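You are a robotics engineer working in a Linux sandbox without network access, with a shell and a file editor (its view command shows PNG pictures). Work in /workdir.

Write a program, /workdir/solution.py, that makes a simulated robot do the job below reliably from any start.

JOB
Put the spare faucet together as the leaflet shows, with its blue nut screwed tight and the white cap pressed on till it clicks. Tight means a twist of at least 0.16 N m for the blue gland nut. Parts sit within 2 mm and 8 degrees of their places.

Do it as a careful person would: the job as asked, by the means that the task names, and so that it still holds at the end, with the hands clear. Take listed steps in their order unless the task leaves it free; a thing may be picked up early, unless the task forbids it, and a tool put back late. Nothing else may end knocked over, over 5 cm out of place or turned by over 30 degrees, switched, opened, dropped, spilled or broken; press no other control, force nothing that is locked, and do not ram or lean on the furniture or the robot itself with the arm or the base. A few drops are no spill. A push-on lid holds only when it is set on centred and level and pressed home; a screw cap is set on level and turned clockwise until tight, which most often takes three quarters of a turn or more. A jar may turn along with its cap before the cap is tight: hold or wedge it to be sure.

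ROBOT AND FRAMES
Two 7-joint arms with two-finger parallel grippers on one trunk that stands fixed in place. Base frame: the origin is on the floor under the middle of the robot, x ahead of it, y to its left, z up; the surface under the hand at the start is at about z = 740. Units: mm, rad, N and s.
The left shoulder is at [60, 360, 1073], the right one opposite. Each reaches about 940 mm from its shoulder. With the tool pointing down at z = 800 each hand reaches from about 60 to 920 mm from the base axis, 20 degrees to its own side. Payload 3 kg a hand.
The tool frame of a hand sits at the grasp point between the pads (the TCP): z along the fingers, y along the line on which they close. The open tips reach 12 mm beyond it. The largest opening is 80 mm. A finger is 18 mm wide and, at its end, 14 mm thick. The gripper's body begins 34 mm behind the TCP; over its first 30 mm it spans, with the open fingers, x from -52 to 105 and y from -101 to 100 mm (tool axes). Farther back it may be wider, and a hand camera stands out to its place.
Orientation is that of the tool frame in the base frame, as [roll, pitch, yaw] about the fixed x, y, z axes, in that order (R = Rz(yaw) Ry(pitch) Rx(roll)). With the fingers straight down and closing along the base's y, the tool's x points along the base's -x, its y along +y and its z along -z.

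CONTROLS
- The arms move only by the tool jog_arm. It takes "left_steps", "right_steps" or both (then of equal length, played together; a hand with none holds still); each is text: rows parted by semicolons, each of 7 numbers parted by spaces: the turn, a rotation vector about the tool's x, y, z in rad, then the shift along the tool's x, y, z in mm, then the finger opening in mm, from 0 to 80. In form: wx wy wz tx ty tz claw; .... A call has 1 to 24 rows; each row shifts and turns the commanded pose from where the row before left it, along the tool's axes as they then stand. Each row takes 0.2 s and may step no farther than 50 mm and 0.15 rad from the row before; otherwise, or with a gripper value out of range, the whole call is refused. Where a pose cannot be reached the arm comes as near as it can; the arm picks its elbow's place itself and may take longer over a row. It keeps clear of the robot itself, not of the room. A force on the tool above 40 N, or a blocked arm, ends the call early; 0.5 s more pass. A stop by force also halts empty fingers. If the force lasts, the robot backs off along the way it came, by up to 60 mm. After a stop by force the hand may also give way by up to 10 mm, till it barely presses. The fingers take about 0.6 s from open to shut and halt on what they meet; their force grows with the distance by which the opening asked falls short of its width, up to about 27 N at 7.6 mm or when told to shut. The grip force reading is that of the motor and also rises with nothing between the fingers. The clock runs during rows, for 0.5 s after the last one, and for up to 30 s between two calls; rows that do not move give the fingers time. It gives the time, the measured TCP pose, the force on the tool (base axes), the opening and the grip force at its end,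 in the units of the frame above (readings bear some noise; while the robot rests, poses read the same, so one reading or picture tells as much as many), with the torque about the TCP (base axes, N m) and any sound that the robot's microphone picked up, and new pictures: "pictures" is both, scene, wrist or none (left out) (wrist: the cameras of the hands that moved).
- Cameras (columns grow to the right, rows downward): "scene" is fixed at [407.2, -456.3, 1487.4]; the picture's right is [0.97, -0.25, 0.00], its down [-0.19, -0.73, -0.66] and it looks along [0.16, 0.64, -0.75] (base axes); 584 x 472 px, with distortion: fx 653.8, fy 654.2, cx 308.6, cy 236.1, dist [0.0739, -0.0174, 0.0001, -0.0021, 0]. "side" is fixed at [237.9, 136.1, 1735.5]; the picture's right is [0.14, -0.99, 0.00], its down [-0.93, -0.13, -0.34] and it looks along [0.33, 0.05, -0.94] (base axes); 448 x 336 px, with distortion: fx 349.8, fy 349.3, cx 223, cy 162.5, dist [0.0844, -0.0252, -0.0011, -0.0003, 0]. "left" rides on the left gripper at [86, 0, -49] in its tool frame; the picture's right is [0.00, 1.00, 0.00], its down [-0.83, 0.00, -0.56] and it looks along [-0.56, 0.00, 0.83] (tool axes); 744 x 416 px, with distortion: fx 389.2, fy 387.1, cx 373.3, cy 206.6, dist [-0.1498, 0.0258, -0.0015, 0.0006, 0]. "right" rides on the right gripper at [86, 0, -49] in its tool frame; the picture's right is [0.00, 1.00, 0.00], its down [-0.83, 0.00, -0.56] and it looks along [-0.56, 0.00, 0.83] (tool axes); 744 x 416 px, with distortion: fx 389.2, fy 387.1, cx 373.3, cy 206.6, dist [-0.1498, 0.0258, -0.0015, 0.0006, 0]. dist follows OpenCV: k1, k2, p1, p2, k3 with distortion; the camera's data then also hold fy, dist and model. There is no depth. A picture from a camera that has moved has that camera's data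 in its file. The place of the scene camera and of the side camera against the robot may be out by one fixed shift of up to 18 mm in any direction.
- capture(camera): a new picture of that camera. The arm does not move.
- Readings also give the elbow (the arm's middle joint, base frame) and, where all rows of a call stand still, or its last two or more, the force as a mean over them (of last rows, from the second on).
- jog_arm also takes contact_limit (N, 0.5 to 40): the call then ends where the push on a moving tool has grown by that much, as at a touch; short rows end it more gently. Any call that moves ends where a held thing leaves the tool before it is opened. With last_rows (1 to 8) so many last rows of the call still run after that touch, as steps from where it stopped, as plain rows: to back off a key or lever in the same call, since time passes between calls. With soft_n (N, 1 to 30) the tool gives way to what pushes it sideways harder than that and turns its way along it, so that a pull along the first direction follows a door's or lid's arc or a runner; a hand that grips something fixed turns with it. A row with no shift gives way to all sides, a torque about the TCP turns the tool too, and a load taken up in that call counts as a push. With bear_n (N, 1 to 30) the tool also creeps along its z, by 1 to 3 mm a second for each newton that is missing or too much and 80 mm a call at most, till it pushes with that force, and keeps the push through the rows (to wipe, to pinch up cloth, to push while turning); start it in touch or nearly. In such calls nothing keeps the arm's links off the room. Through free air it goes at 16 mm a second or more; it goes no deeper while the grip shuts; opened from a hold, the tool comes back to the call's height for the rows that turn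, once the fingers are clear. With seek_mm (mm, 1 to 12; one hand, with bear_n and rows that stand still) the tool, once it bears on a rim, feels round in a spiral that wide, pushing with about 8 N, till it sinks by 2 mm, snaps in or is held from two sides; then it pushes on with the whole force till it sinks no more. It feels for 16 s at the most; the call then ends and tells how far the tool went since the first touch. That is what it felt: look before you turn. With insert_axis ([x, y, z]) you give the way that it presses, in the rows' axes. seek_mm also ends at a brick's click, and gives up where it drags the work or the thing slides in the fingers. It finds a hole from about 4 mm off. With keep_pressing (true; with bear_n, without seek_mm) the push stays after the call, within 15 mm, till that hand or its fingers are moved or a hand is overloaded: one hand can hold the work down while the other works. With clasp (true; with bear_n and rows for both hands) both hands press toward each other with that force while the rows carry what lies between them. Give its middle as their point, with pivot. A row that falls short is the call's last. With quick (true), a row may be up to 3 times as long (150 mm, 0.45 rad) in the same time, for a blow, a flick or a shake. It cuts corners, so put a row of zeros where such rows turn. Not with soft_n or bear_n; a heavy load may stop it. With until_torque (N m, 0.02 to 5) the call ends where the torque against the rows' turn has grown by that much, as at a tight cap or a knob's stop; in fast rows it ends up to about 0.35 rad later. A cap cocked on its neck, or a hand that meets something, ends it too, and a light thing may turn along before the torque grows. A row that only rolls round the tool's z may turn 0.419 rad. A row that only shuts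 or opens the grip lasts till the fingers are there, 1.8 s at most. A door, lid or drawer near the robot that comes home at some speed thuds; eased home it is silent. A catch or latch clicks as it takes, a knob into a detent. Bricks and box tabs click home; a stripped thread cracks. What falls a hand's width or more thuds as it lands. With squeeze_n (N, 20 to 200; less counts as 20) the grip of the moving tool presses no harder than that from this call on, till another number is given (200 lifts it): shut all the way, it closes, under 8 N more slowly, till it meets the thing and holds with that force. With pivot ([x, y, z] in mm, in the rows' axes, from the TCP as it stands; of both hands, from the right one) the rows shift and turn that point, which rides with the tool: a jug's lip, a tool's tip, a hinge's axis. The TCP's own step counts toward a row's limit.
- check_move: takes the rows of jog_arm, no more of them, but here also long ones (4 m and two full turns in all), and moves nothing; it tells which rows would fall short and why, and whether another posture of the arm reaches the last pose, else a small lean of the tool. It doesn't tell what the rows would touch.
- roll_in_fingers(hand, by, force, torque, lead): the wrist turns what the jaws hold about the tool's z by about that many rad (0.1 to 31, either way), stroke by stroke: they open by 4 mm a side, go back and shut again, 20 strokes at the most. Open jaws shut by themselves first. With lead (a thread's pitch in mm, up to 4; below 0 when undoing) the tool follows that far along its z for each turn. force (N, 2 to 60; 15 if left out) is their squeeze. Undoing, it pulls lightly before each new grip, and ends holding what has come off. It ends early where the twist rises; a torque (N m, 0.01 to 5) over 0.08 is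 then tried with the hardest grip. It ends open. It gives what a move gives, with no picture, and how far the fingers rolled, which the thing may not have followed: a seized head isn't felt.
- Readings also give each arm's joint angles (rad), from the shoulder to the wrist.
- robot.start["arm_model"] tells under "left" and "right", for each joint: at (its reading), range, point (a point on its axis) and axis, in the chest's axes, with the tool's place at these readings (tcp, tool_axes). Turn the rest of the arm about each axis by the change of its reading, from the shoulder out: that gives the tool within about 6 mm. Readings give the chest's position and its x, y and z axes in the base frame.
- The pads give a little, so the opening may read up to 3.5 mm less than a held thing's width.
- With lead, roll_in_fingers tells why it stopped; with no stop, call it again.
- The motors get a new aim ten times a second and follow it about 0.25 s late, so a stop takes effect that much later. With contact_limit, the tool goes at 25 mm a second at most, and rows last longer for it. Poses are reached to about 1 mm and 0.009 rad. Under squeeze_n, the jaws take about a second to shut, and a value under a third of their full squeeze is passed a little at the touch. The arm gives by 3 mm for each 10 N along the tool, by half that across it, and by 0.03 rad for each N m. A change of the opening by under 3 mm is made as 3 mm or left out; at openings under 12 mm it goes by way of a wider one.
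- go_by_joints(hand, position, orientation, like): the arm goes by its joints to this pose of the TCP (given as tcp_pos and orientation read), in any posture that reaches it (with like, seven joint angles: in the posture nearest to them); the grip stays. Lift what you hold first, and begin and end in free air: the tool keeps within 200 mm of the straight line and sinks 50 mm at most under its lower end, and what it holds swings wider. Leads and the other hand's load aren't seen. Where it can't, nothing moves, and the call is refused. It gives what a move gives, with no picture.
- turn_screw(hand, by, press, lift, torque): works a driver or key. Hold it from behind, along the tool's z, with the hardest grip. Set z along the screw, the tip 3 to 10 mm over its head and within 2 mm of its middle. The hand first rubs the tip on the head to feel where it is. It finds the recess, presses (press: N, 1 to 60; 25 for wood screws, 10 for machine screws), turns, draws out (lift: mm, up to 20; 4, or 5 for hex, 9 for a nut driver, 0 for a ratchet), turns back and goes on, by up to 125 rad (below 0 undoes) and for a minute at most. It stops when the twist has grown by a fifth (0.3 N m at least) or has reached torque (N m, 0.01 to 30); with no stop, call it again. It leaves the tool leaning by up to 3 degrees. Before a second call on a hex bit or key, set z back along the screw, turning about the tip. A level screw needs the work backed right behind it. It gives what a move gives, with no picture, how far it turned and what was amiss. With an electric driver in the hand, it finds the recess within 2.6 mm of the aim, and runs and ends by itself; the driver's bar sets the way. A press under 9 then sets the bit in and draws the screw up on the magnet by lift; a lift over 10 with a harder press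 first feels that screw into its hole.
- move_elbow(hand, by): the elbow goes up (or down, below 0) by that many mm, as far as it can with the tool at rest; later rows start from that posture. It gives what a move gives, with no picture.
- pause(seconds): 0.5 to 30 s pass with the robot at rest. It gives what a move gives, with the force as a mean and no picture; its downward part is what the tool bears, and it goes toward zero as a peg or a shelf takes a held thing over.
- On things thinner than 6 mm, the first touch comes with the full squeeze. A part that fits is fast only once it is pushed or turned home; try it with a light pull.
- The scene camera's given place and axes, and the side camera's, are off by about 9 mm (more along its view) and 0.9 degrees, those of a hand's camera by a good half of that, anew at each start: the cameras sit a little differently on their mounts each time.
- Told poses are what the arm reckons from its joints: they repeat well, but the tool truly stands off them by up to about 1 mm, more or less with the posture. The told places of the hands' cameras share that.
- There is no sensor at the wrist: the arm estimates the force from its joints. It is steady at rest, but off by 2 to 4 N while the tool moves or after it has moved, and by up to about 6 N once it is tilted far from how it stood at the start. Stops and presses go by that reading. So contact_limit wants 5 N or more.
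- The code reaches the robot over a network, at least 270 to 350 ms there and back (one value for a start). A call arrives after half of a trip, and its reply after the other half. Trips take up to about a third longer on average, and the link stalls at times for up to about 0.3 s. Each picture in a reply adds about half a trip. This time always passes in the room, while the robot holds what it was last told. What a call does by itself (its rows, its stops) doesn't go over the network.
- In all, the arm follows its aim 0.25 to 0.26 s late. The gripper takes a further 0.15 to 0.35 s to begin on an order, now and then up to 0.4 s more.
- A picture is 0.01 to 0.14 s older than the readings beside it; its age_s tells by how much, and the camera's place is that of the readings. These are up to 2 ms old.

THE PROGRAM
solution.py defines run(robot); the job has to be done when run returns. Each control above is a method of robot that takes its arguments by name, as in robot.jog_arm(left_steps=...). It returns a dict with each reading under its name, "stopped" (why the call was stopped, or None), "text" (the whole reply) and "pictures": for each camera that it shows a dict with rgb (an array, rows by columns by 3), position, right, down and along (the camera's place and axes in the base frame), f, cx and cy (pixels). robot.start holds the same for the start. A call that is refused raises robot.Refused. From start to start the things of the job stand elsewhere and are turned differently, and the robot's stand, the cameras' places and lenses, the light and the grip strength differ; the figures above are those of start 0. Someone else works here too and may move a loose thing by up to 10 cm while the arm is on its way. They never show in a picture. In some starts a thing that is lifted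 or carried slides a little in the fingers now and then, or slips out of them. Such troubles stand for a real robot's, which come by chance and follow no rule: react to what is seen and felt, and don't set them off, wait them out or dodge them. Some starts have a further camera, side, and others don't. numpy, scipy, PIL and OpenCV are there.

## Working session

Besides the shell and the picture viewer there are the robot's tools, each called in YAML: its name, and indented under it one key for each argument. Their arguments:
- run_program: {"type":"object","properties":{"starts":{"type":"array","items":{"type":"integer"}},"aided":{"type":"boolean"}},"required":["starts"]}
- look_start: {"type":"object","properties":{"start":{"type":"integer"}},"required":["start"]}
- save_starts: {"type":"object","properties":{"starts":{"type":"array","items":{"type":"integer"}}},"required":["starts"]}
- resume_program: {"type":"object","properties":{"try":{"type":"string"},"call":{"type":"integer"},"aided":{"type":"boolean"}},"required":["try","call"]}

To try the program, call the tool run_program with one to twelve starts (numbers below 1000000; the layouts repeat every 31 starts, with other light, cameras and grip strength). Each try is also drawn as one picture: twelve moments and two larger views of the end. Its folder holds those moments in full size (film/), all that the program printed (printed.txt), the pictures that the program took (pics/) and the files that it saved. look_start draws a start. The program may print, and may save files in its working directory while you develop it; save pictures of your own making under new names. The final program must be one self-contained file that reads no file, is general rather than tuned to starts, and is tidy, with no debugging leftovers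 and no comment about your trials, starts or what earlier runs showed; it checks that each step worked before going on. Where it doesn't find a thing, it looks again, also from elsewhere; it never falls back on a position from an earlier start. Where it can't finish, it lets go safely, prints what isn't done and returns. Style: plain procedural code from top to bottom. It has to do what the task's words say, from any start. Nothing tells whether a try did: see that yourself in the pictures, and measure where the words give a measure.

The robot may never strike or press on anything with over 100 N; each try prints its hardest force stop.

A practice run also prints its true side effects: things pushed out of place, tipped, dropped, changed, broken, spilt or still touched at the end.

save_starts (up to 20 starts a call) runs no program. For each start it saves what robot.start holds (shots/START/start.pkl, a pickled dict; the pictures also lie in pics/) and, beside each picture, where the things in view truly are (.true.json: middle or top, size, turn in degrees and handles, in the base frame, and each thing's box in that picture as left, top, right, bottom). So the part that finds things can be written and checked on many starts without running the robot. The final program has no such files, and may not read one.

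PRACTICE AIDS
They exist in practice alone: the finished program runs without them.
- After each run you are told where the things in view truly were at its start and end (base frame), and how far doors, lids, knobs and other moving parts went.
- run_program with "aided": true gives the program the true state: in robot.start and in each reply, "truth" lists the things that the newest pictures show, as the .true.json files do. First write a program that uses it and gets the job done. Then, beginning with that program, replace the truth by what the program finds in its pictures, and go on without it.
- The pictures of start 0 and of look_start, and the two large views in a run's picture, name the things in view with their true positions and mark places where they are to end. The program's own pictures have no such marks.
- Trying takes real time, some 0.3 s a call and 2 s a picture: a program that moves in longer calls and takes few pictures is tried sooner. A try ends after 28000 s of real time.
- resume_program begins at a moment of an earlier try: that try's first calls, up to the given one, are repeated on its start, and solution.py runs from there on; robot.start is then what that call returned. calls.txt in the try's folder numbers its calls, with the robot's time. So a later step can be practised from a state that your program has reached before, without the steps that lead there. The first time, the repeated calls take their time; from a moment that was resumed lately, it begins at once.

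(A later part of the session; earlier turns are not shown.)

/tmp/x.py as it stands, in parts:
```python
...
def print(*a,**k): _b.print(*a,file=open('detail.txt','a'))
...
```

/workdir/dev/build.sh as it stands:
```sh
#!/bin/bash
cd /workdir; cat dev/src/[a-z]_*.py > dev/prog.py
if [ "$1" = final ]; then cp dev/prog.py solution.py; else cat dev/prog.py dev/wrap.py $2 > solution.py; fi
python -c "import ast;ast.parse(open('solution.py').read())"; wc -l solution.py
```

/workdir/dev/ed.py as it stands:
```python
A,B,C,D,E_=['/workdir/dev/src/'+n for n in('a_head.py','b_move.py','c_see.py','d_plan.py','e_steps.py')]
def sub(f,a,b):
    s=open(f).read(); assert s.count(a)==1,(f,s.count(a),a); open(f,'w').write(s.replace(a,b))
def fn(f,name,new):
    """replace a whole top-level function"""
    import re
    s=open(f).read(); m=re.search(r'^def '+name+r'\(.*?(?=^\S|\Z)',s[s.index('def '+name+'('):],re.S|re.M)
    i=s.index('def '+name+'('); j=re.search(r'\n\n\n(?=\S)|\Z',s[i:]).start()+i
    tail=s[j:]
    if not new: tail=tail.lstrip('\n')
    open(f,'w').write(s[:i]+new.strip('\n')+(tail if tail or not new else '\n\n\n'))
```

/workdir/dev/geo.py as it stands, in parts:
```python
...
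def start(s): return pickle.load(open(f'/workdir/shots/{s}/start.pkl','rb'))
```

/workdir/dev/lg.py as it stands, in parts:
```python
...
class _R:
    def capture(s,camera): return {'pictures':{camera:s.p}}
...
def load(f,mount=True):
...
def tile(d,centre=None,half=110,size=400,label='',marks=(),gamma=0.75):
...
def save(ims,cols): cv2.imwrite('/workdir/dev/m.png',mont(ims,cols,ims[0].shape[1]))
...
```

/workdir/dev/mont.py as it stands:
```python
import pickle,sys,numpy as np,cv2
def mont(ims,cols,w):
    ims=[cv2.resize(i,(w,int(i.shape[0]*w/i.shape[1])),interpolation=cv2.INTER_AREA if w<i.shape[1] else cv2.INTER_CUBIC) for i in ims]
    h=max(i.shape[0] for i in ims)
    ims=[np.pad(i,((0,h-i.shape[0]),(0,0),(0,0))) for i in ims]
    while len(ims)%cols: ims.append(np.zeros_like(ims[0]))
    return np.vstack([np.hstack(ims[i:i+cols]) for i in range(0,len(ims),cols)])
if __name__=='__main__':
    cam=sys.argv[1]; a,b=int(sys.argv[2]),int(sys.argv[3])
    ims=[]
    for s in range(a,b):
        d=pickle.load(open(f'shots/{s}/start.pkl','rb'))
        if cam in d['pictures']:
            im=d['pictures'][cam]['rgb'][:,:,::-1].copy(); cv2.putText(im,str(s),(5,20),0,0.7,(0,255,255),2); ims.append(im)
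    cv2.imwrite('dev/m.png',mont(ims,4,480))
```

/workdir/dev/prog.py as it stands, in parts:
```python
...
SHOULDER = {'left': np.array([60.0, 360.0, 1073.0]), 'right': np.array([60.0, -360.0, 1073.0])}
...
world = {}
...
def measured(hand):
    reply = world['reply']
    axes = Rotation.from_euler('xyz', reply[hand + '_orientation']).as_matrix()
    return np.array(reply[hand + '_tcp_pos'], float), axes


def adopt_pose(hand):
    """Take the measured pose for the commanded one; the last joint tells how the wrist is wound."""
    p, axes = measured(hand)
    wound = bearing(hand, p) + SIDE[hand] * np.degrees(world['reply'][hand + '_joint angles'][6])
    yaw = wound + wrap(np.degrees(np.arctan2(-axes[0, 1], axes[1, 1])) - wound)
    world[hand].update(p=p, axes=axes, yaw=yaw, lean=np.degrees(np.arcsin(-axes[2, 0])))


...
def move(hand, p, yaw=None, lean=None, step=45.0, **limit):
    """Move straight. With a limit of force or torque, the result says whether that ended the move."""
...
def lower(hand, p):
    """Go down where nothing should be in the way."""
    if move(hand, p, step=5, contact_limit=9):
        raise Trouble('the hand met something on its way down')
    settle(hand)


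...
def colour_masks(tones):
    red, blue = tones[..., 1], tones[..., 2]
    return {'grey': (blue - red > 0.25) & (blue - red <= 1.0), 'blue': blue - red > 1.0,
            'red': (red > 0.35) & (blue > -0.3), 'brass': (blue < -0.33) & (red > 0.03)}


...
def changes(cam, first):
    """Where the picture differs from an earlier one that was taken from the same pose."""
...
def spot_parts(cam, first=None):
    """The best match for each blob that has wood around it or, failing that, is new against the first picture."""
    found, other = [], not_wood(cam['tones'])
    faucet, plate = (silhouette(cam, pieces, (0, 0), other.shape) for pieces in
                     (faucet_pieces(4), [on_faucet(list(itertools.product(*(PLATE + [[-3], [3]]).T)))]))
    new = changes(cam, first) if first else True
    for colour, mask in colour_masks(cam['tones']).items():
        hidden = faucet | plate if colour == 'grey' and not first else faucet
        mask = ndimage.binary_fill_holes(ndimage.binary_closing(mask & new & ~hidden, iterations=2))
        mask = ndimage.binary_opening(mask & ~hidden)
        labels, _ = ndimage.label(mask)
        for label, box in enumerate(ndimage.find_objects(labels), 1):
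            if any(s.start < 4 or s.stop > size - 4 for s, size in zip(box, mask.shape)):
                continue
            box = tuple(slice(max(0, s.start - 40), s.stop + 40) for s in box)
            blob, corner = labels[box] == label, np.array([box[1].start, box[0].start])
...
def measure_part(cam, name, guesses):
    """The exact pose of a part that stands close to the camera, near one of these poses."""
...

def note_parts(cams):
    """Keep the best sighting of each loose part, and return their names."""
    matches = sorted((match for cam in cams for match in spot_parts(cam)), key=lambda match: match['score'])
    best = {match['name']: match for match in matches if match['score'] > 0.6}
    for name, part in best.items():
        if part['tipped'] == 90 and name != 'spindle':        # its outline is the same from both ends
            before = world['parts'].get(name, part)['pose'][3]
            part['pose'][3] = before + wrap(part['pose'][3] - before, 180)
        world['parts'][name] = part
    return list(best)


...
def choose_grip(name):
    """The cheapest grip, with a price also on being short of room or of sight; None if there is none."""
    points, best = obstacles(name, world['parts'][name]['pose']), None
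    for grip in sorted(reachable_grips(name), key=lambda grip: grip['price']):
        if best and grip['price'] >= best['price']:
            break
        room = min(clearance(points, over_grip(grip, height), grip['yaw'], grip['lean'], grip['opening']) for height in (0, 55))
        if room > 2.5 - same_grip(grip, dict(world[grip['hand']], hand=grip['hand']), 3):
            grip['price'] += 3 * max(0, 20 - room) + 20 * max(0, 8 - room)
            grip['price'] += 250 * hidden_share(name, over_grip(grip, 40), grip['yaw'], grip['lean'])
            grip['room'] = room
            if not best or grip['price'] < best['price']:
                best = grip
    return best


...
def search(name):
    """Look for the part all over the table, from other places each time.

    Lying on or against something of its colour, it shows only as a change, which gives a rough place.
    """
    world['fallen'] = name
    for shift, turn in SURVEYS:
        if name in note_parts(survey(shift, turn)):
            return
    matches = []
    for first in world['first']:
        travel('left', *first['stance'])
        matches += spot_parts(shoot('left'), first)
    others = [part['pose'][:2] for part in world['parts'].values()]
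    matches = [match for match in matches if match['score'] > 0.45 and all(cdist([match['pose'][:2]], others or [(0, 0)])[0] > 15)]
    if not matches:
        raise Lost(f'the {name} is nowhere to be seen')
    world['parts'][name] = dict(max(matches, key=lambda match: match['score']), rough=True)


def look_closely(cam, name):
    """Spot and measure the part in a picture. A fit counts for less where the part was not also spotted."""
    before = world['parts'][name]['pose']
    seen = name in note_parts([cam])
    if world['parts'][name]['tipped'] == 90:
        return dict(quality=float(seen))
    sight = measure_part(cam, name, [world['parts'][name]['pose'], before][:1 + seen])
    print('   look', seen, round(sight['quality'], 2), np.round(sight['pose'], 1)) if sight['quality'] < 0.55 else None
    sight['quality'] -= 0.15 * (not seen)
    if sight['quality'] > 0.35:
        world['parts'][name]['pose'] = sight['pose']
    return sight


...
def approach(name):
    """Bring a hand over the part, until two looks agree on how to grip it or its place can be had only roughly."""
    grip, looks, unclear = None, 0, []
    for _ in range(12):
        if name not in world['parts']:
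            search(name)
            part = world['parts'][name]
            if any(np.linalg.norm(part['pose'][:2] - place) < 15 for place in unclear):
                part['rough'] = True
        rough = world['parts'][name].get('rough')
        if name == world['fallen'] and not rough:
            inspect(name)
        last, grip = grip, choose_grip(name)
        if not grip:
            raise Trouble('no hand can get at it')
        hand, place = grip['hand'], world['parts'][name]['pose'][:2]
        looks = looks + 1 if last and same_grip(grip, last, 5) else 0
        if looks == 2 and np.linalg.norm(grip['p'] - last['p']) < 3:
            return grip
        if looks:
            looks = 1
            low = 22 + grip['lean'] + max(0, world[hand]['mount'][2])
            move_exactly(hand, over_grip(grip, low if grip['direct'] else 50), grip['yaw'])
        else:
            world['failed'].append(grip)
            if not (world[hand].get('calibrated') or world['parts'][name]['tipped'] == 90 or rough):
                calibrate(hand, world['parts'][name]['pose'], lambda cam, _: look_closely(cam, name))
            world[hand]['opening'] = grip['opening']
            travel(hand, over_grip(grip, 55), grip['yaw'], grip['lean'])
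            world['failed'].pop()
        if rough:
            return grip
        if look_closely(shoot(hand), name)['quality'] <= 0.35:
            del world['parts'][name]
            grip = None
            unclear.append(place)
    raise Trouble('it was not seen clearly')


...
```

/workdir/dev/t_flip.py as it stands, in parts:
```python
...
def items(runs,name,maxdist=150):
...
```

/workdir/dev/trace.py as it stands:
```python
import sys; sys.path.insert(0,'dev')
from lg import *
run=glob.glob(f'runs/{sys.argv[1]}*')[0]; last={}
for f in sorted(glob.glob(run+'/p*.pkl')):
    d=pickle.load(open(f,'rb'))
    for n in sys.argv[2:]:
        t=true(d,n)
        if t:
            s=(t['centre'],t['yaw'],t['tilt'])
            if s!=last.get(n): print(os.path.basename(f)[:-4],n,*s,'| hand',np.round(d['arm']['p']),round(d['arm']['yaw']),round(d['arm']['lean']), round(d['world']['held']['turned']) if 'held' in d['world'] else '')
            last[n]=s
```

run_program:
  starts: [319,320]
  aided: true

```text
start 319: the program ran to its end; ended at 4029 s after 2458 calls; force stops 1, the hardest at 40 N; side effects: none; picture: runs/049_start319/film.png
truly, at the start (base frame, mm): steel strainer cup middle [476.0, 231.0, 746.0], turned 84.0 degrees; black seat ring middle [725.0, -170.0, 745.0], turned 143.0 degrees; white valve disc middle [694.0, -83.0, 745.0], turned -111.0 degrees; brass spindle middle [755.0, -84.0, 766.0], turned 1.0 degrees; red packing ring middle [546.0, 59.0, 745.0], turned -40.0 degrees; blue faucet lever middle [599.0, -204.0, 746.0], turned -107.0 degrees; blue gland nut middle [677.0, 222.0, 748.0], turned -72.0 degrees; white lever cap middle [646.0, -22.0, 746.0], turned -20.0 degrees; fan wheel middle [620.0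, -460.0, 761.0], turned -90.0 degrees
truly, at the end (base frame, mm): steel strainer cup middle [728.0, 55.0, 751.0], turned -22.0 degrees; black seat ring middle [488.0, -40.0, 745.0], turned 147.0 degrees; white valve disc middle [711.0, 33.0, 752.0], turned -96.0 degrees; brass spindle middle [390.0, -102.0, 766.0], turned 35.0 degrees; red packing ring middle [590.0, 320.0, 745.0], turned 121.0 degrees; blue faucet lever middle [561.0, -120.0, 746.0], turned 180.0 degrees; blue gland nut middle [844.0, 103.0, 749.0], turned -92.0 degrees; white lever cap middle [710.0, 299.0, 746.0], turned -93.0 degrees; faucet leaflet middle [963.0, 89.0, 873.0], turned -87.0 degrees; fan wheel middle [620.0, -460.0, 761.0], turned -90.0 degrees
strainer: | [154, -223, 6] t0 ok(20) | [7, -16, 11] t0 FAIL p39 no hand can get at it
seat ring: | [-2, 35, 10] t0 ok(26) | [59, 101, 5] t0 ok(8)
disc: | [-9, -38, 12] t7 FAIL p173 no hand can get at it
spindle: | [106, -168, 9] t104 ok(16) | [109, 234, 9] t104 ok(16)
packing ring: | [61, 39, 10] t0 ok(15) | [53, 58, 10] t0 ok(12)
nut: | [124, 32, 9] t180 FAIL p338 no hand can get at it
lever: | [89, 213, 5] t178 ok(19) | [6, 99, 6] t0 ok(13)
cap: | [26, 86, 6] t180 ok(14) | [-42, 102, 6] t180 ok(18)

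start 320: the program ran to its end; ended at 3883 s after 2321 calls; force stops 1, the hardest at 40 N; side effects: none; picture: runs/049_start320/film.png
truly, at the start (base frame, mm): steel strainer cup middle [650.0, 325.0, 746.0], turned -64.0 degrees; black seat ring middle [582.0, 163.0, 745.0], turned -110.0 degrees; white valve disc middle [549.0, 309.0, 745.0], turned 94.0 degrees; brass spindle middle [627.0, 236.0, 766.0], turned -137.0 degrees; red packing ring middle [633.0, 452.0, 745.0], turned 138.0 degrees; blue faucet lever middle [698.0, -89.0, 746.0], turned -22.0 degrees; blue gland nut middle [730.0, 51.0, 748.0], turned -21.0 degrees; white lever cap middle [567.0, 118.0, 746.0], turned 74.0 degrees
truly, at the end (base frame, mm): steel strainer cup middle [408.0, -40.0, 746.0], turned 85.0 degrees; black seat ring middle [569.0, -41.0, 745.0], turned -91.0 degrees; white valve disc middle [730.0, 81.0, 745.0], turned 47.0 degrees; brass spindle middle [761.0, 47.0, 749.0], turned -117.0 degrees; red packing ring middle [489.0, 40.0, 745.0], turned -83.0 degrees; blue faucet lever middle [702.0, 359.0, 746.0], turned -180.0 degrees; blue gland nut middle [608.0, 360.0, 748.0], turned 22.0 degrees; white lever cap middle [412.0, -271.0, 746.0], turned -1.0 degrees; faucet leaflet middle [959.0, 113.0, 873.0], turned -93.0 degrees
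strainer: | [-60, -114, 6] t180 ok(18) | [-65, -42, 6] t0 ok(12)
seat ring: | [-53, -41, 5] t0 ok(11) | [-82, -53, 6] t180 ok(34)
disc: | [13, 81, 5] t0 ok(11) | [0, -87, 5] t0 ok(16)
spindle: | [13, -128, 9] t104 FAIL p141 the hand met something on its way down
packing ring: | [10, 50, 10] t0 ok(12) | [42, 79, 5] t0 ok(8)
nut: | [1, 83, 8] t0 ok(9) | [-165, -142, 9] t180 ok(25)
lever: | [-138, -57, 5] t178 ok(19) | [-46, -68, 10] t7 ok(28)
cap: | [1, -152, 6] t0 ok(30) | [-96, -41, 9] t90 FAIL p340 the fingers did not shut on it
```

```bash
cd /workdir; grep -n "~stop" -B3 -A2 runs/049_start319/detail.txt | grep -v "left the tool" | cut -c1-220 | head -30; echo ======; sed -n '/^# disc/,/^# spindle/p' runs/049_start320/detail.txt | cut -c1-200; sed -n '/^# lever/,$p' runs/049_start320/detail.txt | cut -c1-200;  grep "~stop" runs/049_start320/detail.txt | cut -c1-220
```

```text
60-  via 60
61-   ~heard thud 3485.4
62-  plan lever l -80 0 relay 0 w22 r14 700 158 27 
63:   ~stop 3568.5 stopped in row 1 (left hand): the force on the tool passed its limit at 40 N (the readings are from after the stop); the commanded pose is now the mea [703.5, 157.9, 763.2] 22.0
64-   ~slid lever take 397 [-3.9 -1.6  0. ] tilt 0 yaw 8
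65-# lever: | [89, 213, 5] t178 ok(19) | [6, 99, 6] t0 ok(13)
======
# disc: | [13, 81, 5] t0 ok(11) | [0, -87, 5] t0 ok(16)
   ~heard thud 1230.1
  plan spindle l -84 -12 relay -12 w11 r3 734 46 96 90
spindle: no hand can get at it
  plan spindle r 96 0 relay 0 w11 r3 734 46 96 90
spindle: the hand met something on its way down
  plan spindle l -84 -12 relay -12 w11 r3 734 45 96 90
spindle: the hand met something on its way down
  plan spindle r 96 16 relay 16 w11 r3 734 45 96 90
spindle: the hand met something on its way down
# spindle: | [13, -128, 9] t104 FAIL p141 the hand met something on its way down
# lever: | [-138, -57, 5] t178 ok(19) | [-46, -68, 10] t7 ok(28)
   ~heard thud 2906.5
  plan cap l 60 9 relay 9 w17 r9 721 20 0 
   ~slid cap take 317 [ 1.9  0.2 -0.3] tilt 0 yaw -109
   ~heard thud 3027.1
   ~stop 3027.1 stopped in row 6 (left hand): the held thing left the tool; the commanded pose is now the measured one [510.6, -139.1, 925.8] 0.0
cap: stopped in row 6 (left hand): the held thing left the tool; the commanded pose is now the measured one
  plan cap l 30 -48 relay 32 w17  523 -170 0 180
  via 60
  plan cap l -176 -48 relay 32 w17  518 -143 -176 90
   ~heard thud 3226.4
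  plan cap l -140 -34 relay -34 w17 r12 623 131 0 90
  via 60
  plan cap l -172 -48 relay 32 w17  509 -142 188 90
   ~heard thud 3363.9
   ~stop 3363.9 stopped in row 14 (left hand): the held thing left the tool; the commanded pose is now the measured one [505.9, -140.2, 925.5] 0.0
cap: stopped in row 14 (left hand): the held thing left the tool; the commanded pose is now the measured one
  plan cap r 88 9 relay 9 w17 r12 723 85 128 90
cap: the hand met something on its way down
  plan cap l 80 0 relay 0 w17 r13 732 80 0 
cap: the hand met something on its way down
  plan cap r 84 9 relay 9 w17 r9 730 82 104 90
cap: the fingers did not shut on it
# cap: | [1, -152, 6] t0 ok(30) | [-96, -41, 9] t90 FAIL p340 the fingers did not shut on it
END 74 elbow (461, 2498.9) q7 3.044 cpu 212 pics 415 todo ['cap', 'strainer', 'seat ring', 'disc', 'spindle', 'packing ring', 'nut', 'lever']
   ~stop 263.5 stopped in row 8 (left hand): the force on the tool passed its limit at 40 N (the readings are from after the stop); the commanded pose is now the mea [475.4, 25.8, 755.2] 26.8
   ~stop 707.6 stopped in row 8 (left hand): the held thing left the tool; the commanded pose is now the measured one [565.1, -20.3, 924.8] 0.0
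   ~stop 1584.5 stopped in row 9 (left hand): the held thing left the tool; the commanded pose is now the measured one [725.2, 222.1, 924.7] 0.0
   ~stop 2662.9 stopped in row 5 (left hand): the held thing left the tool; the commanded pose is now the measured one [654.5, 84.9, 884.3] 0.0
   ~stop 3027.1 stopped in row 6 (left hand): the held thing left the tool; the commanded pose is now the measured one [510.6, -139.1, 925.8] 0.0
   ~stop 3363.9 stopped in row 14 (left hand): the held thing left the tool; the commanded pose is now the measured one [505.9, -140.2, 925.5] 0.0
```

```bash
cd /workdir; awk '$2>235 && $2<272' runs/049_start320/log.txt | cut -c1-200; awk '$2>3560 && $2<3575' runs/049_start319/log.txt | cut -c1-200; python dev/trace.py 049_start320 disc spindle | tail -22 | cut -c1-140; python dev/trace.py 049_start320 strainer | head -12| cut -c1-140; awk '$2>1230 && $2<1440' runs/049_start320/log.txt | grep lower | cut -c1-200
```

```text
153 237.0 move<take<_fetch<persist l [482.5, 48.3, 781.6] y-88.1 l-48.1 F[-1.2, -2.7, -2.4] Tz-0.14 o44.0 e[ 245  152 1244]   
154 238.8 move<lower<take<_fetch l [482.8, 48.5, 759.7] y-88.1 l-48.0 F[-0.7, -2.4, -3.3] Tz-0.04 o44.0 e[ 251  147 1231] {'contact_limit': 9}  
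155 241.0 set_fingers<take<_fetch<persist l [482.8, 48.5, 759.8] y-88.1 l-48.0 F[-0.7, -2.5, -3.0] Tz-0.05 o26.8 e[ 250  147 1231]   
157 243.5 move<glide<rise<take l [482.5, 48.2, 925.1] y-88.1 l-48.0 F[-0.5, -1.0, -3.3] Tz-0.25 o26.8 e[ 207  194 1312]   
158 246.6 move<glide<travel<set_down l [481.2, 42.7, 925.0] y-55.3 l-28.1 F[-0.6, -0.1, -1.1] Tz-0.02 o26.8 e[ 208  231 1334]   
159 249.3 move<glide<travel<set_down l [479.2, 37.2, 925.4] y-22.2 l-7.7 F[-0.4, 0.1, -1.1] Tz-0.03 o26.8 e[ 173  268 1365]   
160 251.9 move<glide<travel<set_down l [477.6, 31.9, 924.8] y10.5 l11.8 F[-2.1, -0.2, -1.4] Tz-0.21 o26.8 e[ 150  278 1376]   
161 254.6 move<glide<travel<set_down l [476.6, 26.7, 924.8] y43.4 l32.2 F[0.1, -0.9, -1.0] Tz-0.03 o26.8 e[ 141  239 1365]   
162 255.8 move<glide<travel<set_down l [476.3, 26.8, 873.9] y43.4 l32.1 F[-0.8, -1.4, -0.4] Tz0.04 o26.8 e[ 139  196 1344]   
163 257.0 move<glide<travel<set_down l [476.3, 25.9, 821.6] y43.5 l32.0 F[-1.6, -0.6, -1.1] Tz-0.19 o26.8 e[ 141  155 1314]   
164 258.2 glide<travel<set_down<_fetch l [476.3, 26.2, 821.7] y43.5 l31.9 F[-1.6, -0.6, -1.1] Tz-0.19 o26.8 e[ 141  155 1314] {'hand': 'left', 'by': 100}  
165 259.5 move<glide<travel<set_down l [476.0, 26.3, 769.5] y43.5 l32.0 F[-0.7, -1.6, -0.9] Tz-0.02 o26.8 e[ 135  113 1273]   
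166 260.8 glide<travel<set_down<_fetch l [475.8, 26.1, 769.7] y43.5 l31.9 F[-0.9, -1.4, -0.3] Tz-0.03 o26.8 e[ 143  119 1277] {'hand': 'left', 'by': 100}  
167 263.5 move<set_down<_fetch<persist l [475.4, 25.8, 755.2] y43.5 l31.9 F[0.7, -0.8, -1.1] Tz-0.04 o26.8 e[ 119   94 1253] {'contact_limit': 6}  stopped in row 8 (left hand): the force on the tool p
168 264.8 glide<rise<recover<persist l [475.6, 25.9, 755.3] y43.5 l31.9 F[0.2, -1.8, -1.6] Tz0.08 o26.8 e[ 132  102 1260] {'hand': 'left', 'by': 100}  
169 266.1 move<glide<rise<recover l [475.1, 26.2, 797.4] y43.5 l31.9 F[-0.8, -2.6, -1.8] Tz-0.04 o26.8 e[ 108  113 1281]   
170 267.5 glide<rise<recover<persist l [475.5, 26.2, 797.3] y43.5 l31.9 F[-3.0, -0.7, -2.2] Tz-0.21 o26.8 e[ 141  137 1297] {'hand': 'left', 'by': 100}  
171 268.7 move<glide<rise<recover l [475.7, 26.8, 840.3] y43.5 l31.9 F[-2.0, -1.2, -3.0] Tz0.02 o26.8 e[ 119  152 1318]   
172 270.0 glide<rise<recover<persist l [475.6, 25.8, 840.0] y43.5 l31.9 F[-1.1, 0.9, -2.3] Tz-0.15 o26.8 e[ 132  162 1323] {'hand': 'left', 'by': 100}  
173 271.2 move<glide<rise<recover l [475.7, 26.6, 882.8] y43.5 l31.9 F[0.3, -2.9, -4.0] Tz-0.14 o26.8 e[ 111  179 1340]   
2179 3560.1 move<settle<move_exactly<approach l [700.9, 158.5, 809.5] y-79.9 l0.1 F[1.4, -3.8, -0.2] Tz0.16 o39.2 e[ 323  292 1254]   
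2181 3562.1 move<take<_fetch<persist l [700.8, 158.4, 782.9] y-79.9 l0.1 F[1.1, -3.4, 0.8] Tz-0.1 o39.2 e[ 332  290 1239]   
2182 3563.9 move<lower<take<_fetch l [701.3, 158.0, 763.1] y-79.9 l0.1 F[0.2, -3.0, 5.4] Tz0.08 o39.2 e[ 337  284 1228] {'contact_limit': 9}  
2183 3565.0 move<settle<lower<take l [701.3, 158.0, 762.9] y-79.9 l0.2 F[-0.2, -2.4, 10.5] Tz0.11 o39.2 e[ 337  284 1228]   
2184 3566.0 move<settle<lower<take l [701.4, 158.0, 763.0] y-79.9 l-0.0 F[-1.3, -1.8, 15.9] Tz0.1 o38.9 e[ 338  284 1227]   
2185 3567.1 move<settle<lower<take l [701.4, 158.0, 762.9] y-79.9 l0.1 F[-1.8, -2.0, 20.3] Tz0.12 o38.9 e[ 337  284 1227]   
2186 3568.5 set_fingers<take<_fetch<persist l [703.5, 157.9, 763.2] y-79.9 l-0.1 F[0.3, -2.3, 0.2] Tz0.09 o22.0 e[ 338  283 1227]   stopped in row 1 (left hand): the force on the tool passed its limit
2188 3571.1 move<glide<rise<take l [700.9, 158.3, 927.6] y-80.0 l-0.0 F[1.4, -3.1, -1.0] Tz0.14 o22.3 e[ 282  301 1305]   
p001_strainer_survey disc [549.0, 309.0, 745.0] 94.0 0 | hand [ 627.   58. 1031.] -19 -4 
p001_strainer_survey spindle [627.0, 236.0, 766.0] -137.0 0 | hand [ 627.   58. 1031.] -19 -4 
p105_disc_take disc [549.0, 310.0, 746.0] 94.0 0 | hand [549. 310. 758.] 0 0 95
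p106_disc__run disc [733.0, 252.0, 745.0] 95.0 0 | hand [681. 248. 925.] 0 30 
p115_disc_take disc [734.0, 252.0, 746.0] 95.0 0 | hand [734. 253. 758.] -100 0 195
p116_disc_approach disc [409.0, -41.0, 745.0] 146.0 0 | hand [410. -40. 813.] -120 0 
p118_disc_take disc [409.0, -41.0, 746.0] 146.0 0 | hand [410. -40. 758.] -120 0 266
p119_disc__run disc [720.0, 84.0, 745.0] 45.0 0 | hand [755. 138. 925.] -120 25 
p139_spindle_take spindle [626.0, 236.0, 766.0] -109.0 0 | hand [626. 237. 774.] -20 0 20
p140_spindle__run spindle [733.0, 43.0, 749.0] 7.0 104 | hand [711. 127. 925.] -20 7 
p163_spindle_survey spindle [733.0, 43.0, 749.0] 8.0 103 | hand [ 627.   60. 1033.] -19 -4 
p170_packingring_approach spindle [733.0, 43.0, 749.0] 7.0 103 | hand [633. 454. 813.] 10 0 
p199_nut_survey disc [721.0, 84.0, 745.0] 45.0 0 | hand [ 627.   60. 1033.] -19 -4 
p207_nut_take disc [732.0, 81.0, 745.0] 47.0 0 | hand [708.  40. 757.] 10 24 -10
p207_nut_take spindle [758.0, 47.0, 749.0] -59.0 104 | hand [708.  40. 757.] 10 24 -10
p307_cap__run spindle [759.0, 47.0, 749.0] -102.0 104 | hand [681.  95. 925.] -30 20 
p374_cap_survey disc [732.0, 81.0, 745.0] 46.0 0 | hand [ 627.   60. 1033.] -19 -4 
p395_cap_survey spindle [761.0, 47.0, 749.0] -117.0 103 | hand [ 627.   60. 1033.] -19 -4 
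p001_strainer_survey strainer [650.0, 325.0, 746.0] -64.0 0 | hand [ 627.   58. 1031.] -19 -4 
p015_strainer_take strainer [650.0, 326.0, 746.0] -63.0 0 | hand [650. 327. 758.] 20 0 -20
p016_strainer__run strainer [660.0, 57.0, 746.0] 11.0 180 | hand [679. 103. 925.] 20 11 
p026_strainer_take strainer [660.0, 58.0, 746.0] 11.0 180 | hand [661.  58. 757.] -160 -48 160
p027_strainer_inspect strainer [482.0, 48.0, 754.0] 2.0 90 | hand [468.   7. 835.] -127 -32 
p031_strainer_inspect strainer [479.0, 29.0, 746.0] 82.0 0 | hand [468.   7. 835.] -127 -32 
p036_strainer__run strainer [655.0, 129.0, 746.0] -126.0 0 | hand [687. 110. 925.] -40 14 
p046_strainer_take strainer [654.0, 130.0, 746.0] -126.0 0 | hand [653. 127. 757.] 60 31 -60
p047_strainer_approach strainer [489.0, 39.0, 746.0] 175.0 0 | hand [490.  40. 814.] -40 0 
p050_seatring_approach strainer [490.0, 40.0, 746.0] 178.0 0 | hand [581. 167. 813.] 50 0 
p136_disc_take strainer [489.0, 40.0, 746.0] 179.0 0 | hand [491.  42. 758.] 50 0 94
p137_spindle_approach strainer [408.0, -40.0, 746.0] 85.0 0 | hand [627. 238. 828.] -20 0 
846 1381.2 move<lower<take<_fetch r [735.9, 47.9, 769.2] y96.1 l-0.0 F[1.2, 0.4, 0.3] Tz0.04 o28.0 e[ 349 -208 1085] {'contact_limit': 9}  stopped in row 5 (right hand): the force on the tool changed 
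```

```bash
cd /workdir; ls runs/049_start320 | grep -E "^p1(19|2|3[0-6])" | tr '\n' ' '; sed -n '/^# seat/,/^# disc/p' runs/049_start320/detail.txt | cut -c1-200; cat > /tmp/t.py <<'EOF'
import sys; sys.path.insert(0,'dev')
from lg import *
run='runs/049_start320'; ims=[]
for n in range(121,137):
    d=load(glob.glob(f'{run}/p{n:03d}*')[0]); print(n,d['tag'],[(m['name'],round(float(m['score']),2),np.round(m['pose'][:2]).astype(int).tolist(),m['tipped']) for m in spot_parts(d['cam']) if m['name'] in('disc','strainer')])
    if n in (121,122,124,133): ims.append(tile(d,size=900,label=str(n)))
save(ims,2)
EOF
python /tmp/t.py
```

```text
p119_disc__run.pkl p120_disc__run.pkl p121_disc_survey.pkl p122_disc_survey.pkl p123_disc_survey.pkl p124_disc_survey.pkl p125_disc_survey.pkl p126_disc_survey.pkl p127_disc_survey.pkl p128_disc_survey.pkl p129_disc_survey.pkl p130_disc_survey.pkl p131_disc_survey.pkl p132_disc_survey.pkl p133_disc_inspect.pkl p134_disc_approach.pkl p135_disc_approach.pkl p136_disc_take.pkl # seat ring: | [-53, -41, 5] t0 ok(11) | [-82, -53, 6] t180 ok(34)
   ~heard thud 971.4
  plan disc l -100 0  r8 734 254 0 
  plan disc l -100 0 relay 0 w26.5 r7 734 253 95 
   ~heard thud 1069.3
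  plan disc l 50 0  r8 489 39 0 
   ~slid disc take 136 [-179.3 -149.    -1. ] tilt 0 yaw -99
  out [12. 21.  0.]
# disc: | [13, 81, 5] t0 ok(11) | [0, -87, 5] t0 ok(16)
121 survey [('disc', -0.04, [725, 59], 90), ('disc', -0.87, [691, -81], 90)]
122 survey [('disc', -0.11, [727, 63], 90)]
123 survey [('strainer', 0.83, [490, 41], np.int64(0))]
124 survey [('strainer', 0.94, [489, 42], np.int64(0)), ('disc', -0.82, [688, -83], 90)]
125 survey [('disc', -0.83, [692, -86], 90), ('disc', -0.22, [726, 55], 90)]
126 survey [('disc', -0.1, [728, 59], 90)]
127 survey [('strainer', 0.94, [489, 40], np.int64(0)), ('disc', -0.91, [689, -78], 90), ('disc', -0.1, [724, 60], 90)]
128 survey [('strainer', 0.9, [489, 42], np.int64(0)), ('disc', -0.8, [689, -87], 90)]
129 survey [('disc', 0.9, [489, 39], 0), ('disc', 0.01, [726, 61], 90), ('disc', -0.95, [692, -79], 90)]
130 survey [('strainer', 0.94, [490, 41], np.int64(0))]
131 survey []
132 survey [('strainer', 0.97, [490, 42], np.int64(0)), ('disc', -0.1, [725, 59], 90), ('disc', -0.73, [689, -81], 90)]
133 inspect [('strainer', 0.98, [490, 41], np.int64(0))]
134 approach [('strainer', 0.87, [491, 42], np.int64(0))]
135 approach [('strainer', 0.85, [491, 42], np.int64(0))]
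136 take []
```

View /workdir/dev/m.png

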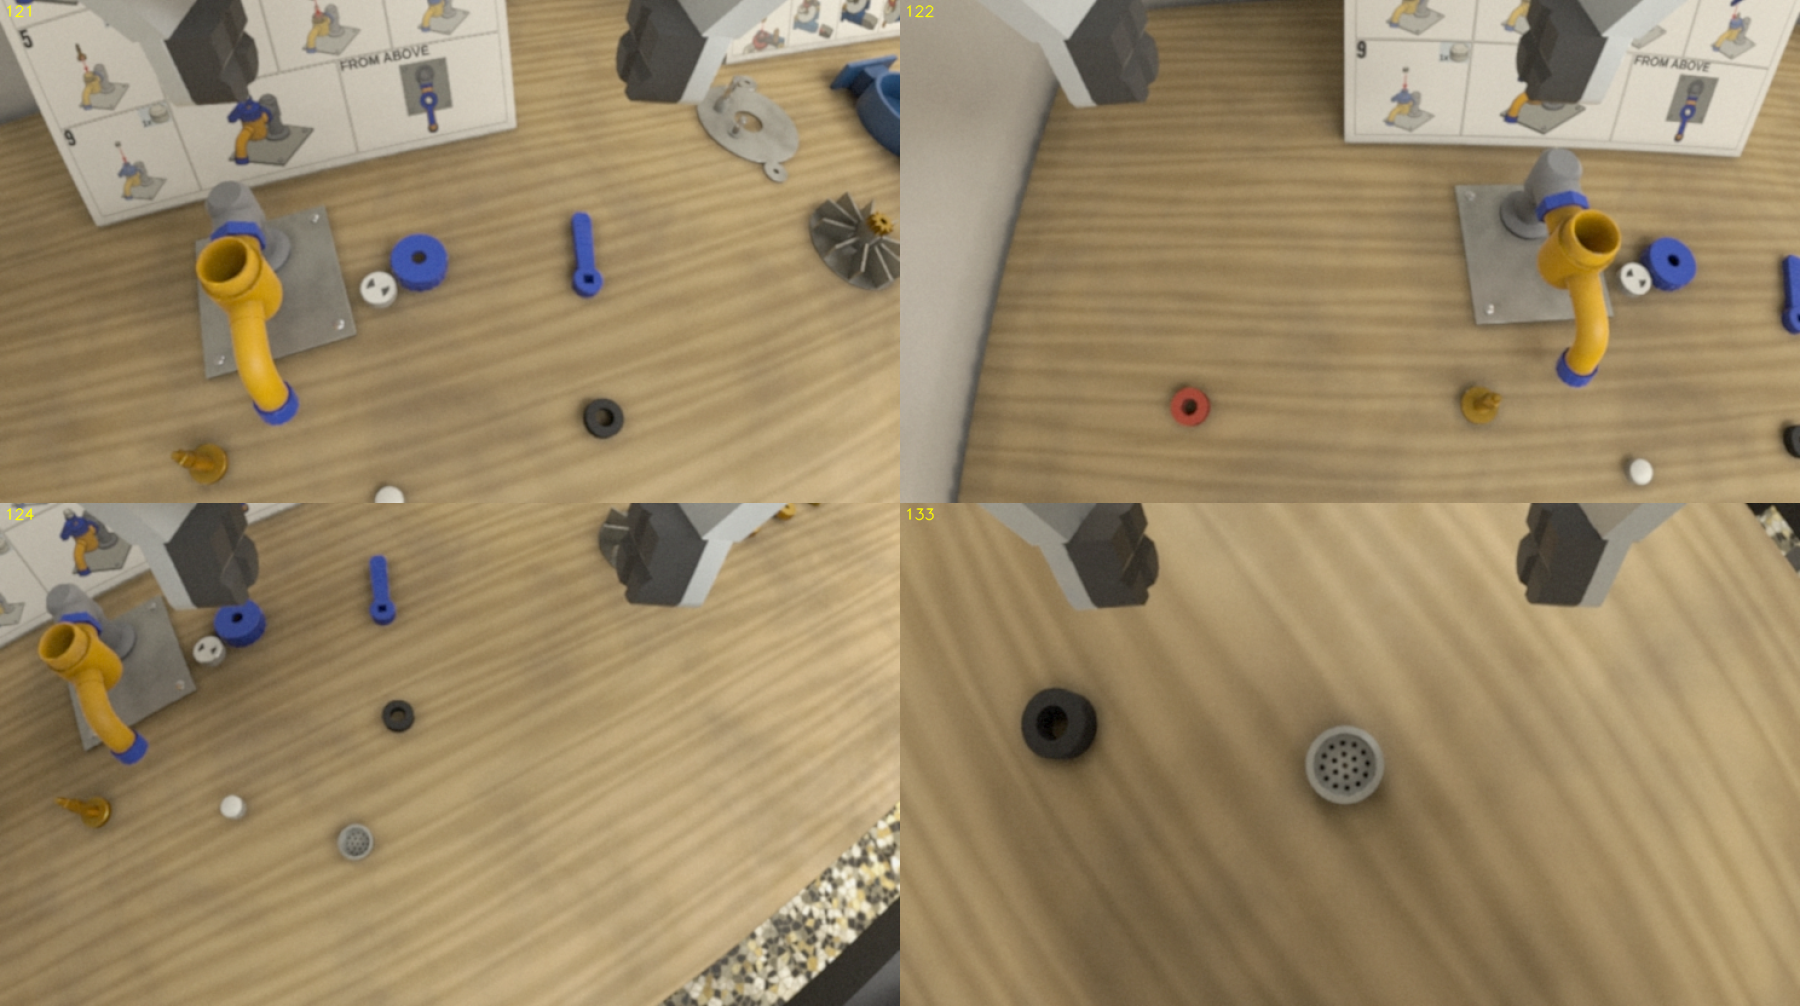

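```bash
cd /workdir; cat > /tmp/e.py <<'EOF'
import sys; sys.path.insert(0,'/workdir/dev')
from ed import *
sub(C,"""    new = changes(cam, first) if first else True
    for colour, mask in colour_masks(cam['tones']).items():
""","""    new, masks = changes(cam, first) if first else True, colour_masks(cam['tones'])
    masks['grey'] &= ~ndimage.binary_dilation(ndimage.binary_opening(masks['blue'], iterations=2), iterations=4)
    for colour, mask in masks.items():
""")
sub(C,'''    """Keep the best sighting of each loose part, and return their names."""
    matches = sorted((match for cam in cams for match in spot_parts(cam)), key=lambda match: match['score'])
    best = {match['name']: match for match in matches if match['score'] > 0.6}
''','''    """Keep the best sighting of each loose part, with one part to a place, and return these by name."""
    best = {}
    for match in sorted((match for cam in cams for match in spot_parts(cam)), key=lambda match: -match['score']):
        if match['score'] > 0.6 and not any(same_place(match, other) for other in best.values()):
            best.setdefault(match['name'], match)
''')
sub(C,"    return list(best)\n","    return best\n")
sub(C,'''def note_parts(cams):''','''def same_place(one, other):
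    return np.linalg.norm(one['pose'][:2] - other['pose'][:2]) < 12


def note_parts(cams):''')
sub(D,"""    others = [part['pose'][:2] for part in world['parts'].values()]
    matches = [match for match in matches if match['score'] > 0.45 and all(cdist([match['pose'][:2]], others or [(0, 0)])[0] > 15)]
""","""    matches = [match for match in matches
               if match['score'] > 0.45 and not any(same_place(match, part) for part in world['parts'].values())]
""")
sub(D,"""    before = world['parts'][name]['pose']
    seen = name in note_parts([cam])
    if world['parts'][name]['tipped'] == 90:
        return dict(quality=float(seen))
    sight = measure_part(cam, name, [world['parts'][name]['pose'], before][:1 + seen])
""","""    before, spotted = world['parts'][name], note_parts([cam])
    seen = name in spotted
    if world['parts'][name]['tipped'] == 90 or not seen and any(same_place(before, other) for other in spotted.values()):
        return dict(quality=float(seen))
    sight = measure_part(cam, name, [world['parts'][name]['pose'], before['pose']][:1 + seen])
""")
sub(D,"""            part = world['parts'][name]
            if any(np.linalg.norm(part['pose'][:2] - place) < 15 for place in unclear):
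                part['rough'] = True
""","""            if any(same_place(world['parts'][name], part) for part in unclear):
                world['parts'][name]['rough'] = True
""")
sub(D,"        hand, place = grip['hand'], world['parts'][name]['pose'][:2]\n","        hand = grip['hand']\n")
sub(D,"""            del world['parts'][name]
            grip = None
            unclear.append(place)
""","""            unclear.append(world['parts'].pop(name))
            grip = None
""")
sub(B,"""    if move(hand, p, step=5, contact_limit=9):
""","""    if move(hand, p, step=5, contact_limit=9) or measured(hand)[0][2] > p[2] + 2.5:
""")
EOF
python /tmp/e.py; dev/build.sh; python /tmp/t.py | head -4; cat dev/t_spot.py | head -30
python - <<'EOF'
import glob,re,numpy as np
# how far above its aim does a plain lower() end?
d=[]
for f in glob.glob('/workdir/runs/04[5789]*/log.txt'):
    L=open(f).read().split('\n')
    for i,l in enumerate(L):
        if ' move<lower<' in l and 'stopped' not in l:
            z=float(re.search(r', ([\d.]+)\] y',l).group(1)); j=i+1
            while 'settle<lower' in L[j]: j+=1
            z2=float(re.search(r', ([\d.]+)\] y',L[j]).group(1)); d.append(z-z2)
print(len(d),np.percentile(d,[0,1,10,50,90,99,100]))
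EOF
cat > /tmp/x.py <<'EOF'

def _run(robot):
    world.clear(); world.update(_pickle.load(open('/workdir/runs/049_start320/world.pkl','rb'))); world.update(robot=robot,reply=robot.start)
    for h in SHOULDER: adopt_pose(h); world[h]['opening']=robot.start[h+'_opening']
    h='left'; world[h]['opening']=0; p=world[h]['p'].copy()
    print([ (j['range']) for j in _pickle.load(open('/workdir/shots/1000/start.pkl','rb'))['arm_model']['left']['joints']] if 0 else '')
    for k in range(8):
        p=p-(0,0,2)
        try: move(h,p,step=2,contact_limit=6)
        except Trouble as e: print(e)
        r=world['reply']; print(r['left_tcp_pos'],r['left_contact_force'],r['left_joint angles'],r['left_elbow'],r['stopped'])
    robot.capture(camera='scene')
EOF
dev/build.sh dev /tmp/x.py
```

```text
1448 solution.py
121 survey [('disc', 0.94, [720, 86], 0)]
122 survey [('disc', 0.88, [717, 92], 90)]
123 survey [('strainer', 0.83, [490, 41], np.int64(0))]
124 survey [('strainer', 0.94, [489, 42], np.int64(0)), ('disc', 0.92, [714, 84], 90)]
import sys; sys.path.insert(0,'dev')
from lg import *
# spot_parts against the truth on the survey pictures of logged runs
for run in sys.argv[1:]:
  for r in sorted(glob.glob(f'runs/{run}*')):
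    if not os.path.exists(r+'/world.pkl'): continue
    w=pickle.load(open(r+'/world.pkl','rb')); best={}; wrong=[]; T={}; cnt={}
    for f in sorted(glob.glob(r+'/p00[1-4]_*')):
        d=load(f); world.update(bore=w['bore'],spout=180 if abs(w.get('spout',180))<90 else w.get('spout',180)); cam=mounted(d['cam'],w['left']['mount'])
        for n in PARTS:
            if true(d,n): T[n]=true_pose(d,n)
        world['parts']={}
        for n,p in spots(cam).items():
            if p['score']<0.6: continue
            cnt[n]=cnt.get(n,0)+1
            if p['score']>best.get(n,{'score':0})['score']: best[n]=p
            if n in T and np.linalg.norm(p['pose'][:2]-T[n][:2])>12: wrong.append((d['n'],n,round(float(p['score']),2),*np.round(p['pose'][:2]).tolist()))
    print(r[5:],' '.join(f"{n[:4]}:{cnt[n]},{best[n]['score']:.2f},{np.linalg.norm(best[n]['pose'][:2]-T[n][:2]):.0f}" if n in best and n in T else f'{n[:4]}:--' for n in PARTS),wrong or '')
319 [-2.2   -1.6   -0.6    0.     0.62   1.482  5.2  ]
1460 solution.py
```

resume_program:
  try: "049_start320"
  call: 166
  aided: true

```text
start 320: the program crashed; ended at 271 s after 9 calls; force stops 0; side effects: tp sieve is still touched; picture: runs/050_start320/film.png
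truly, at the start (base frame, mm): steel strainer cup middle [650.0, 325.0, 746.0], turned -64.0 degrees; black seat ring middle [582.0, 163.0, 745.0], turned -110.0 degrees; white valve disc middle [549.0, 309.0, 745.0], turned 94.0 degrees; brass spindle middle [627.0, 236.0, 766.0], turned -137.0 degrees; red packing ring middle [633.0, 452.0, 745.0], turned 138.0 degrees; blue faucet lever middle [698.0, -89.0, 746.0], turned -22.0 degrees; blue gland nut middle [730.0, 51.0, 748.0], turned -21.0 degrees; white lever cap middle [567.0, 118.0, 746.0], turned 74.0 degrees
truly, at the end (base frame, mm): steel strainer cup middle [479.0, 29.0, 755.0], turned 83.0 degrees; black seat ring middle [582.0, 163.0, 745.0], turned -110.0 degrees; white valve disc middle [549.0, 309.0, 745.0], turned 94.0 degrees; brass spindle middle [627.0, 236.0, 766.0], turned -137.0 degrees; red packing ring middle [633.0, 452.0, 745.0], turned 138.0 degrees; blue faucet lever middle [698.0, -89.0, 746.0], turned -22.0 degrees; blue gland nut middle [730.0, 51.0, 748.0], turned -21.0 degrees; white lever cap middle [567.0, 118.0, 746.0], turned 74.0 degrees; fan wheel middle [620.0, -360.0, 761.0], turned -90.0 degrees

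[476.0, 26.4, 768.2] [-1.0, -1.5, -0.4] [1.431, 0.686, -0.634, 2.22, -0.422, 0.428, 2.056] [143.1, 118.0, 1275.9] None
[475.9, 26.3, 766.2] [0.2, -1.0, 0.4] [1.456, 0.702, -0.653, 2.22, -0.38, 0.417, 2.028] [139.0, 112.9, 1272.1] None
[476.1, 26.3, 763.8] [1.2, -0.7, 0.0] [1.471, 0.716, -0.665, 2.222, -0.349, 0.408, 2.009] [135.9, 110.0, 1269.1] None
[475.9, 26.2, 761.2] [0.9, -0.3, -0.7] [1.487, 0.733, -0.677, 2.22, -0.314, 0.401, 1.988] [133.1, 105.9, 1265.0] None
[476.1, 26.7, 759.8] [0.4, -1.7, -0.9] [1.506, 0.747, -0.691, 2.222, -0.276, 0.394, 1.96] [129.1, 103.2, 1262.0] None
[476.2, 26.5, 757.5] [-2.1, -2.0, -0.4] [1.522, 0.763, -0.702, 2.22, -0.237, 0.386, 1.937] [126.1, 98.9, 1258.0] None
[476.2, 26.2, 755.7] [-1.4, -2.6, 0.8] [1.538, 0.777, -0.712, 2.22, -0.202, 0.379, 1.915] [122.9, 96.0, 1254.0] None
[475.2, 25.5, 755.3] [-1.5, -2.1, 2.2] [1.555, 0.787, -0.723, 2.22, -0.166, 0.379, 1.89] [119.0, 93.0, 1252.0] stopped in row 1 (left hand): the force on the tool changed by as much as was asked; the commanded pose now lies on the row's line, as far along as the tool got
END None elbow (118, 261.9) q7 2.056 cpu 0 pics 1 todo ['strainer', 'seat ring', 'disc', 'spindle', 'packing ring', 'nut', 'lever', 'cap']
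Traceback (most recent call last):
  File "solution.py", line 1447, in run
    try: _run(_Spy(robot))
         ~~~~^^^^^^^^^^^^^
  File "solution.py", line 1460, in _run
    robot.capture(camera='scene')
    ~~~~~~~~~~~~~^^^^^^^^^^^^^^^^
  File "solution.py", line 1417, in g
    _pickle.dump(dict(pic=p,hand=h,arm=dict(world[h]),reply={a:b for a,b in world['reply'].items() if a not in('pictures','arm_model','truth')},truth=r.get('truth'),world=W),open(f"p{_log['n']:03d}_{name}_{tag}.pkl",'wb'))
                                            ~~~~~^^^
KeyError: 'scene'
```

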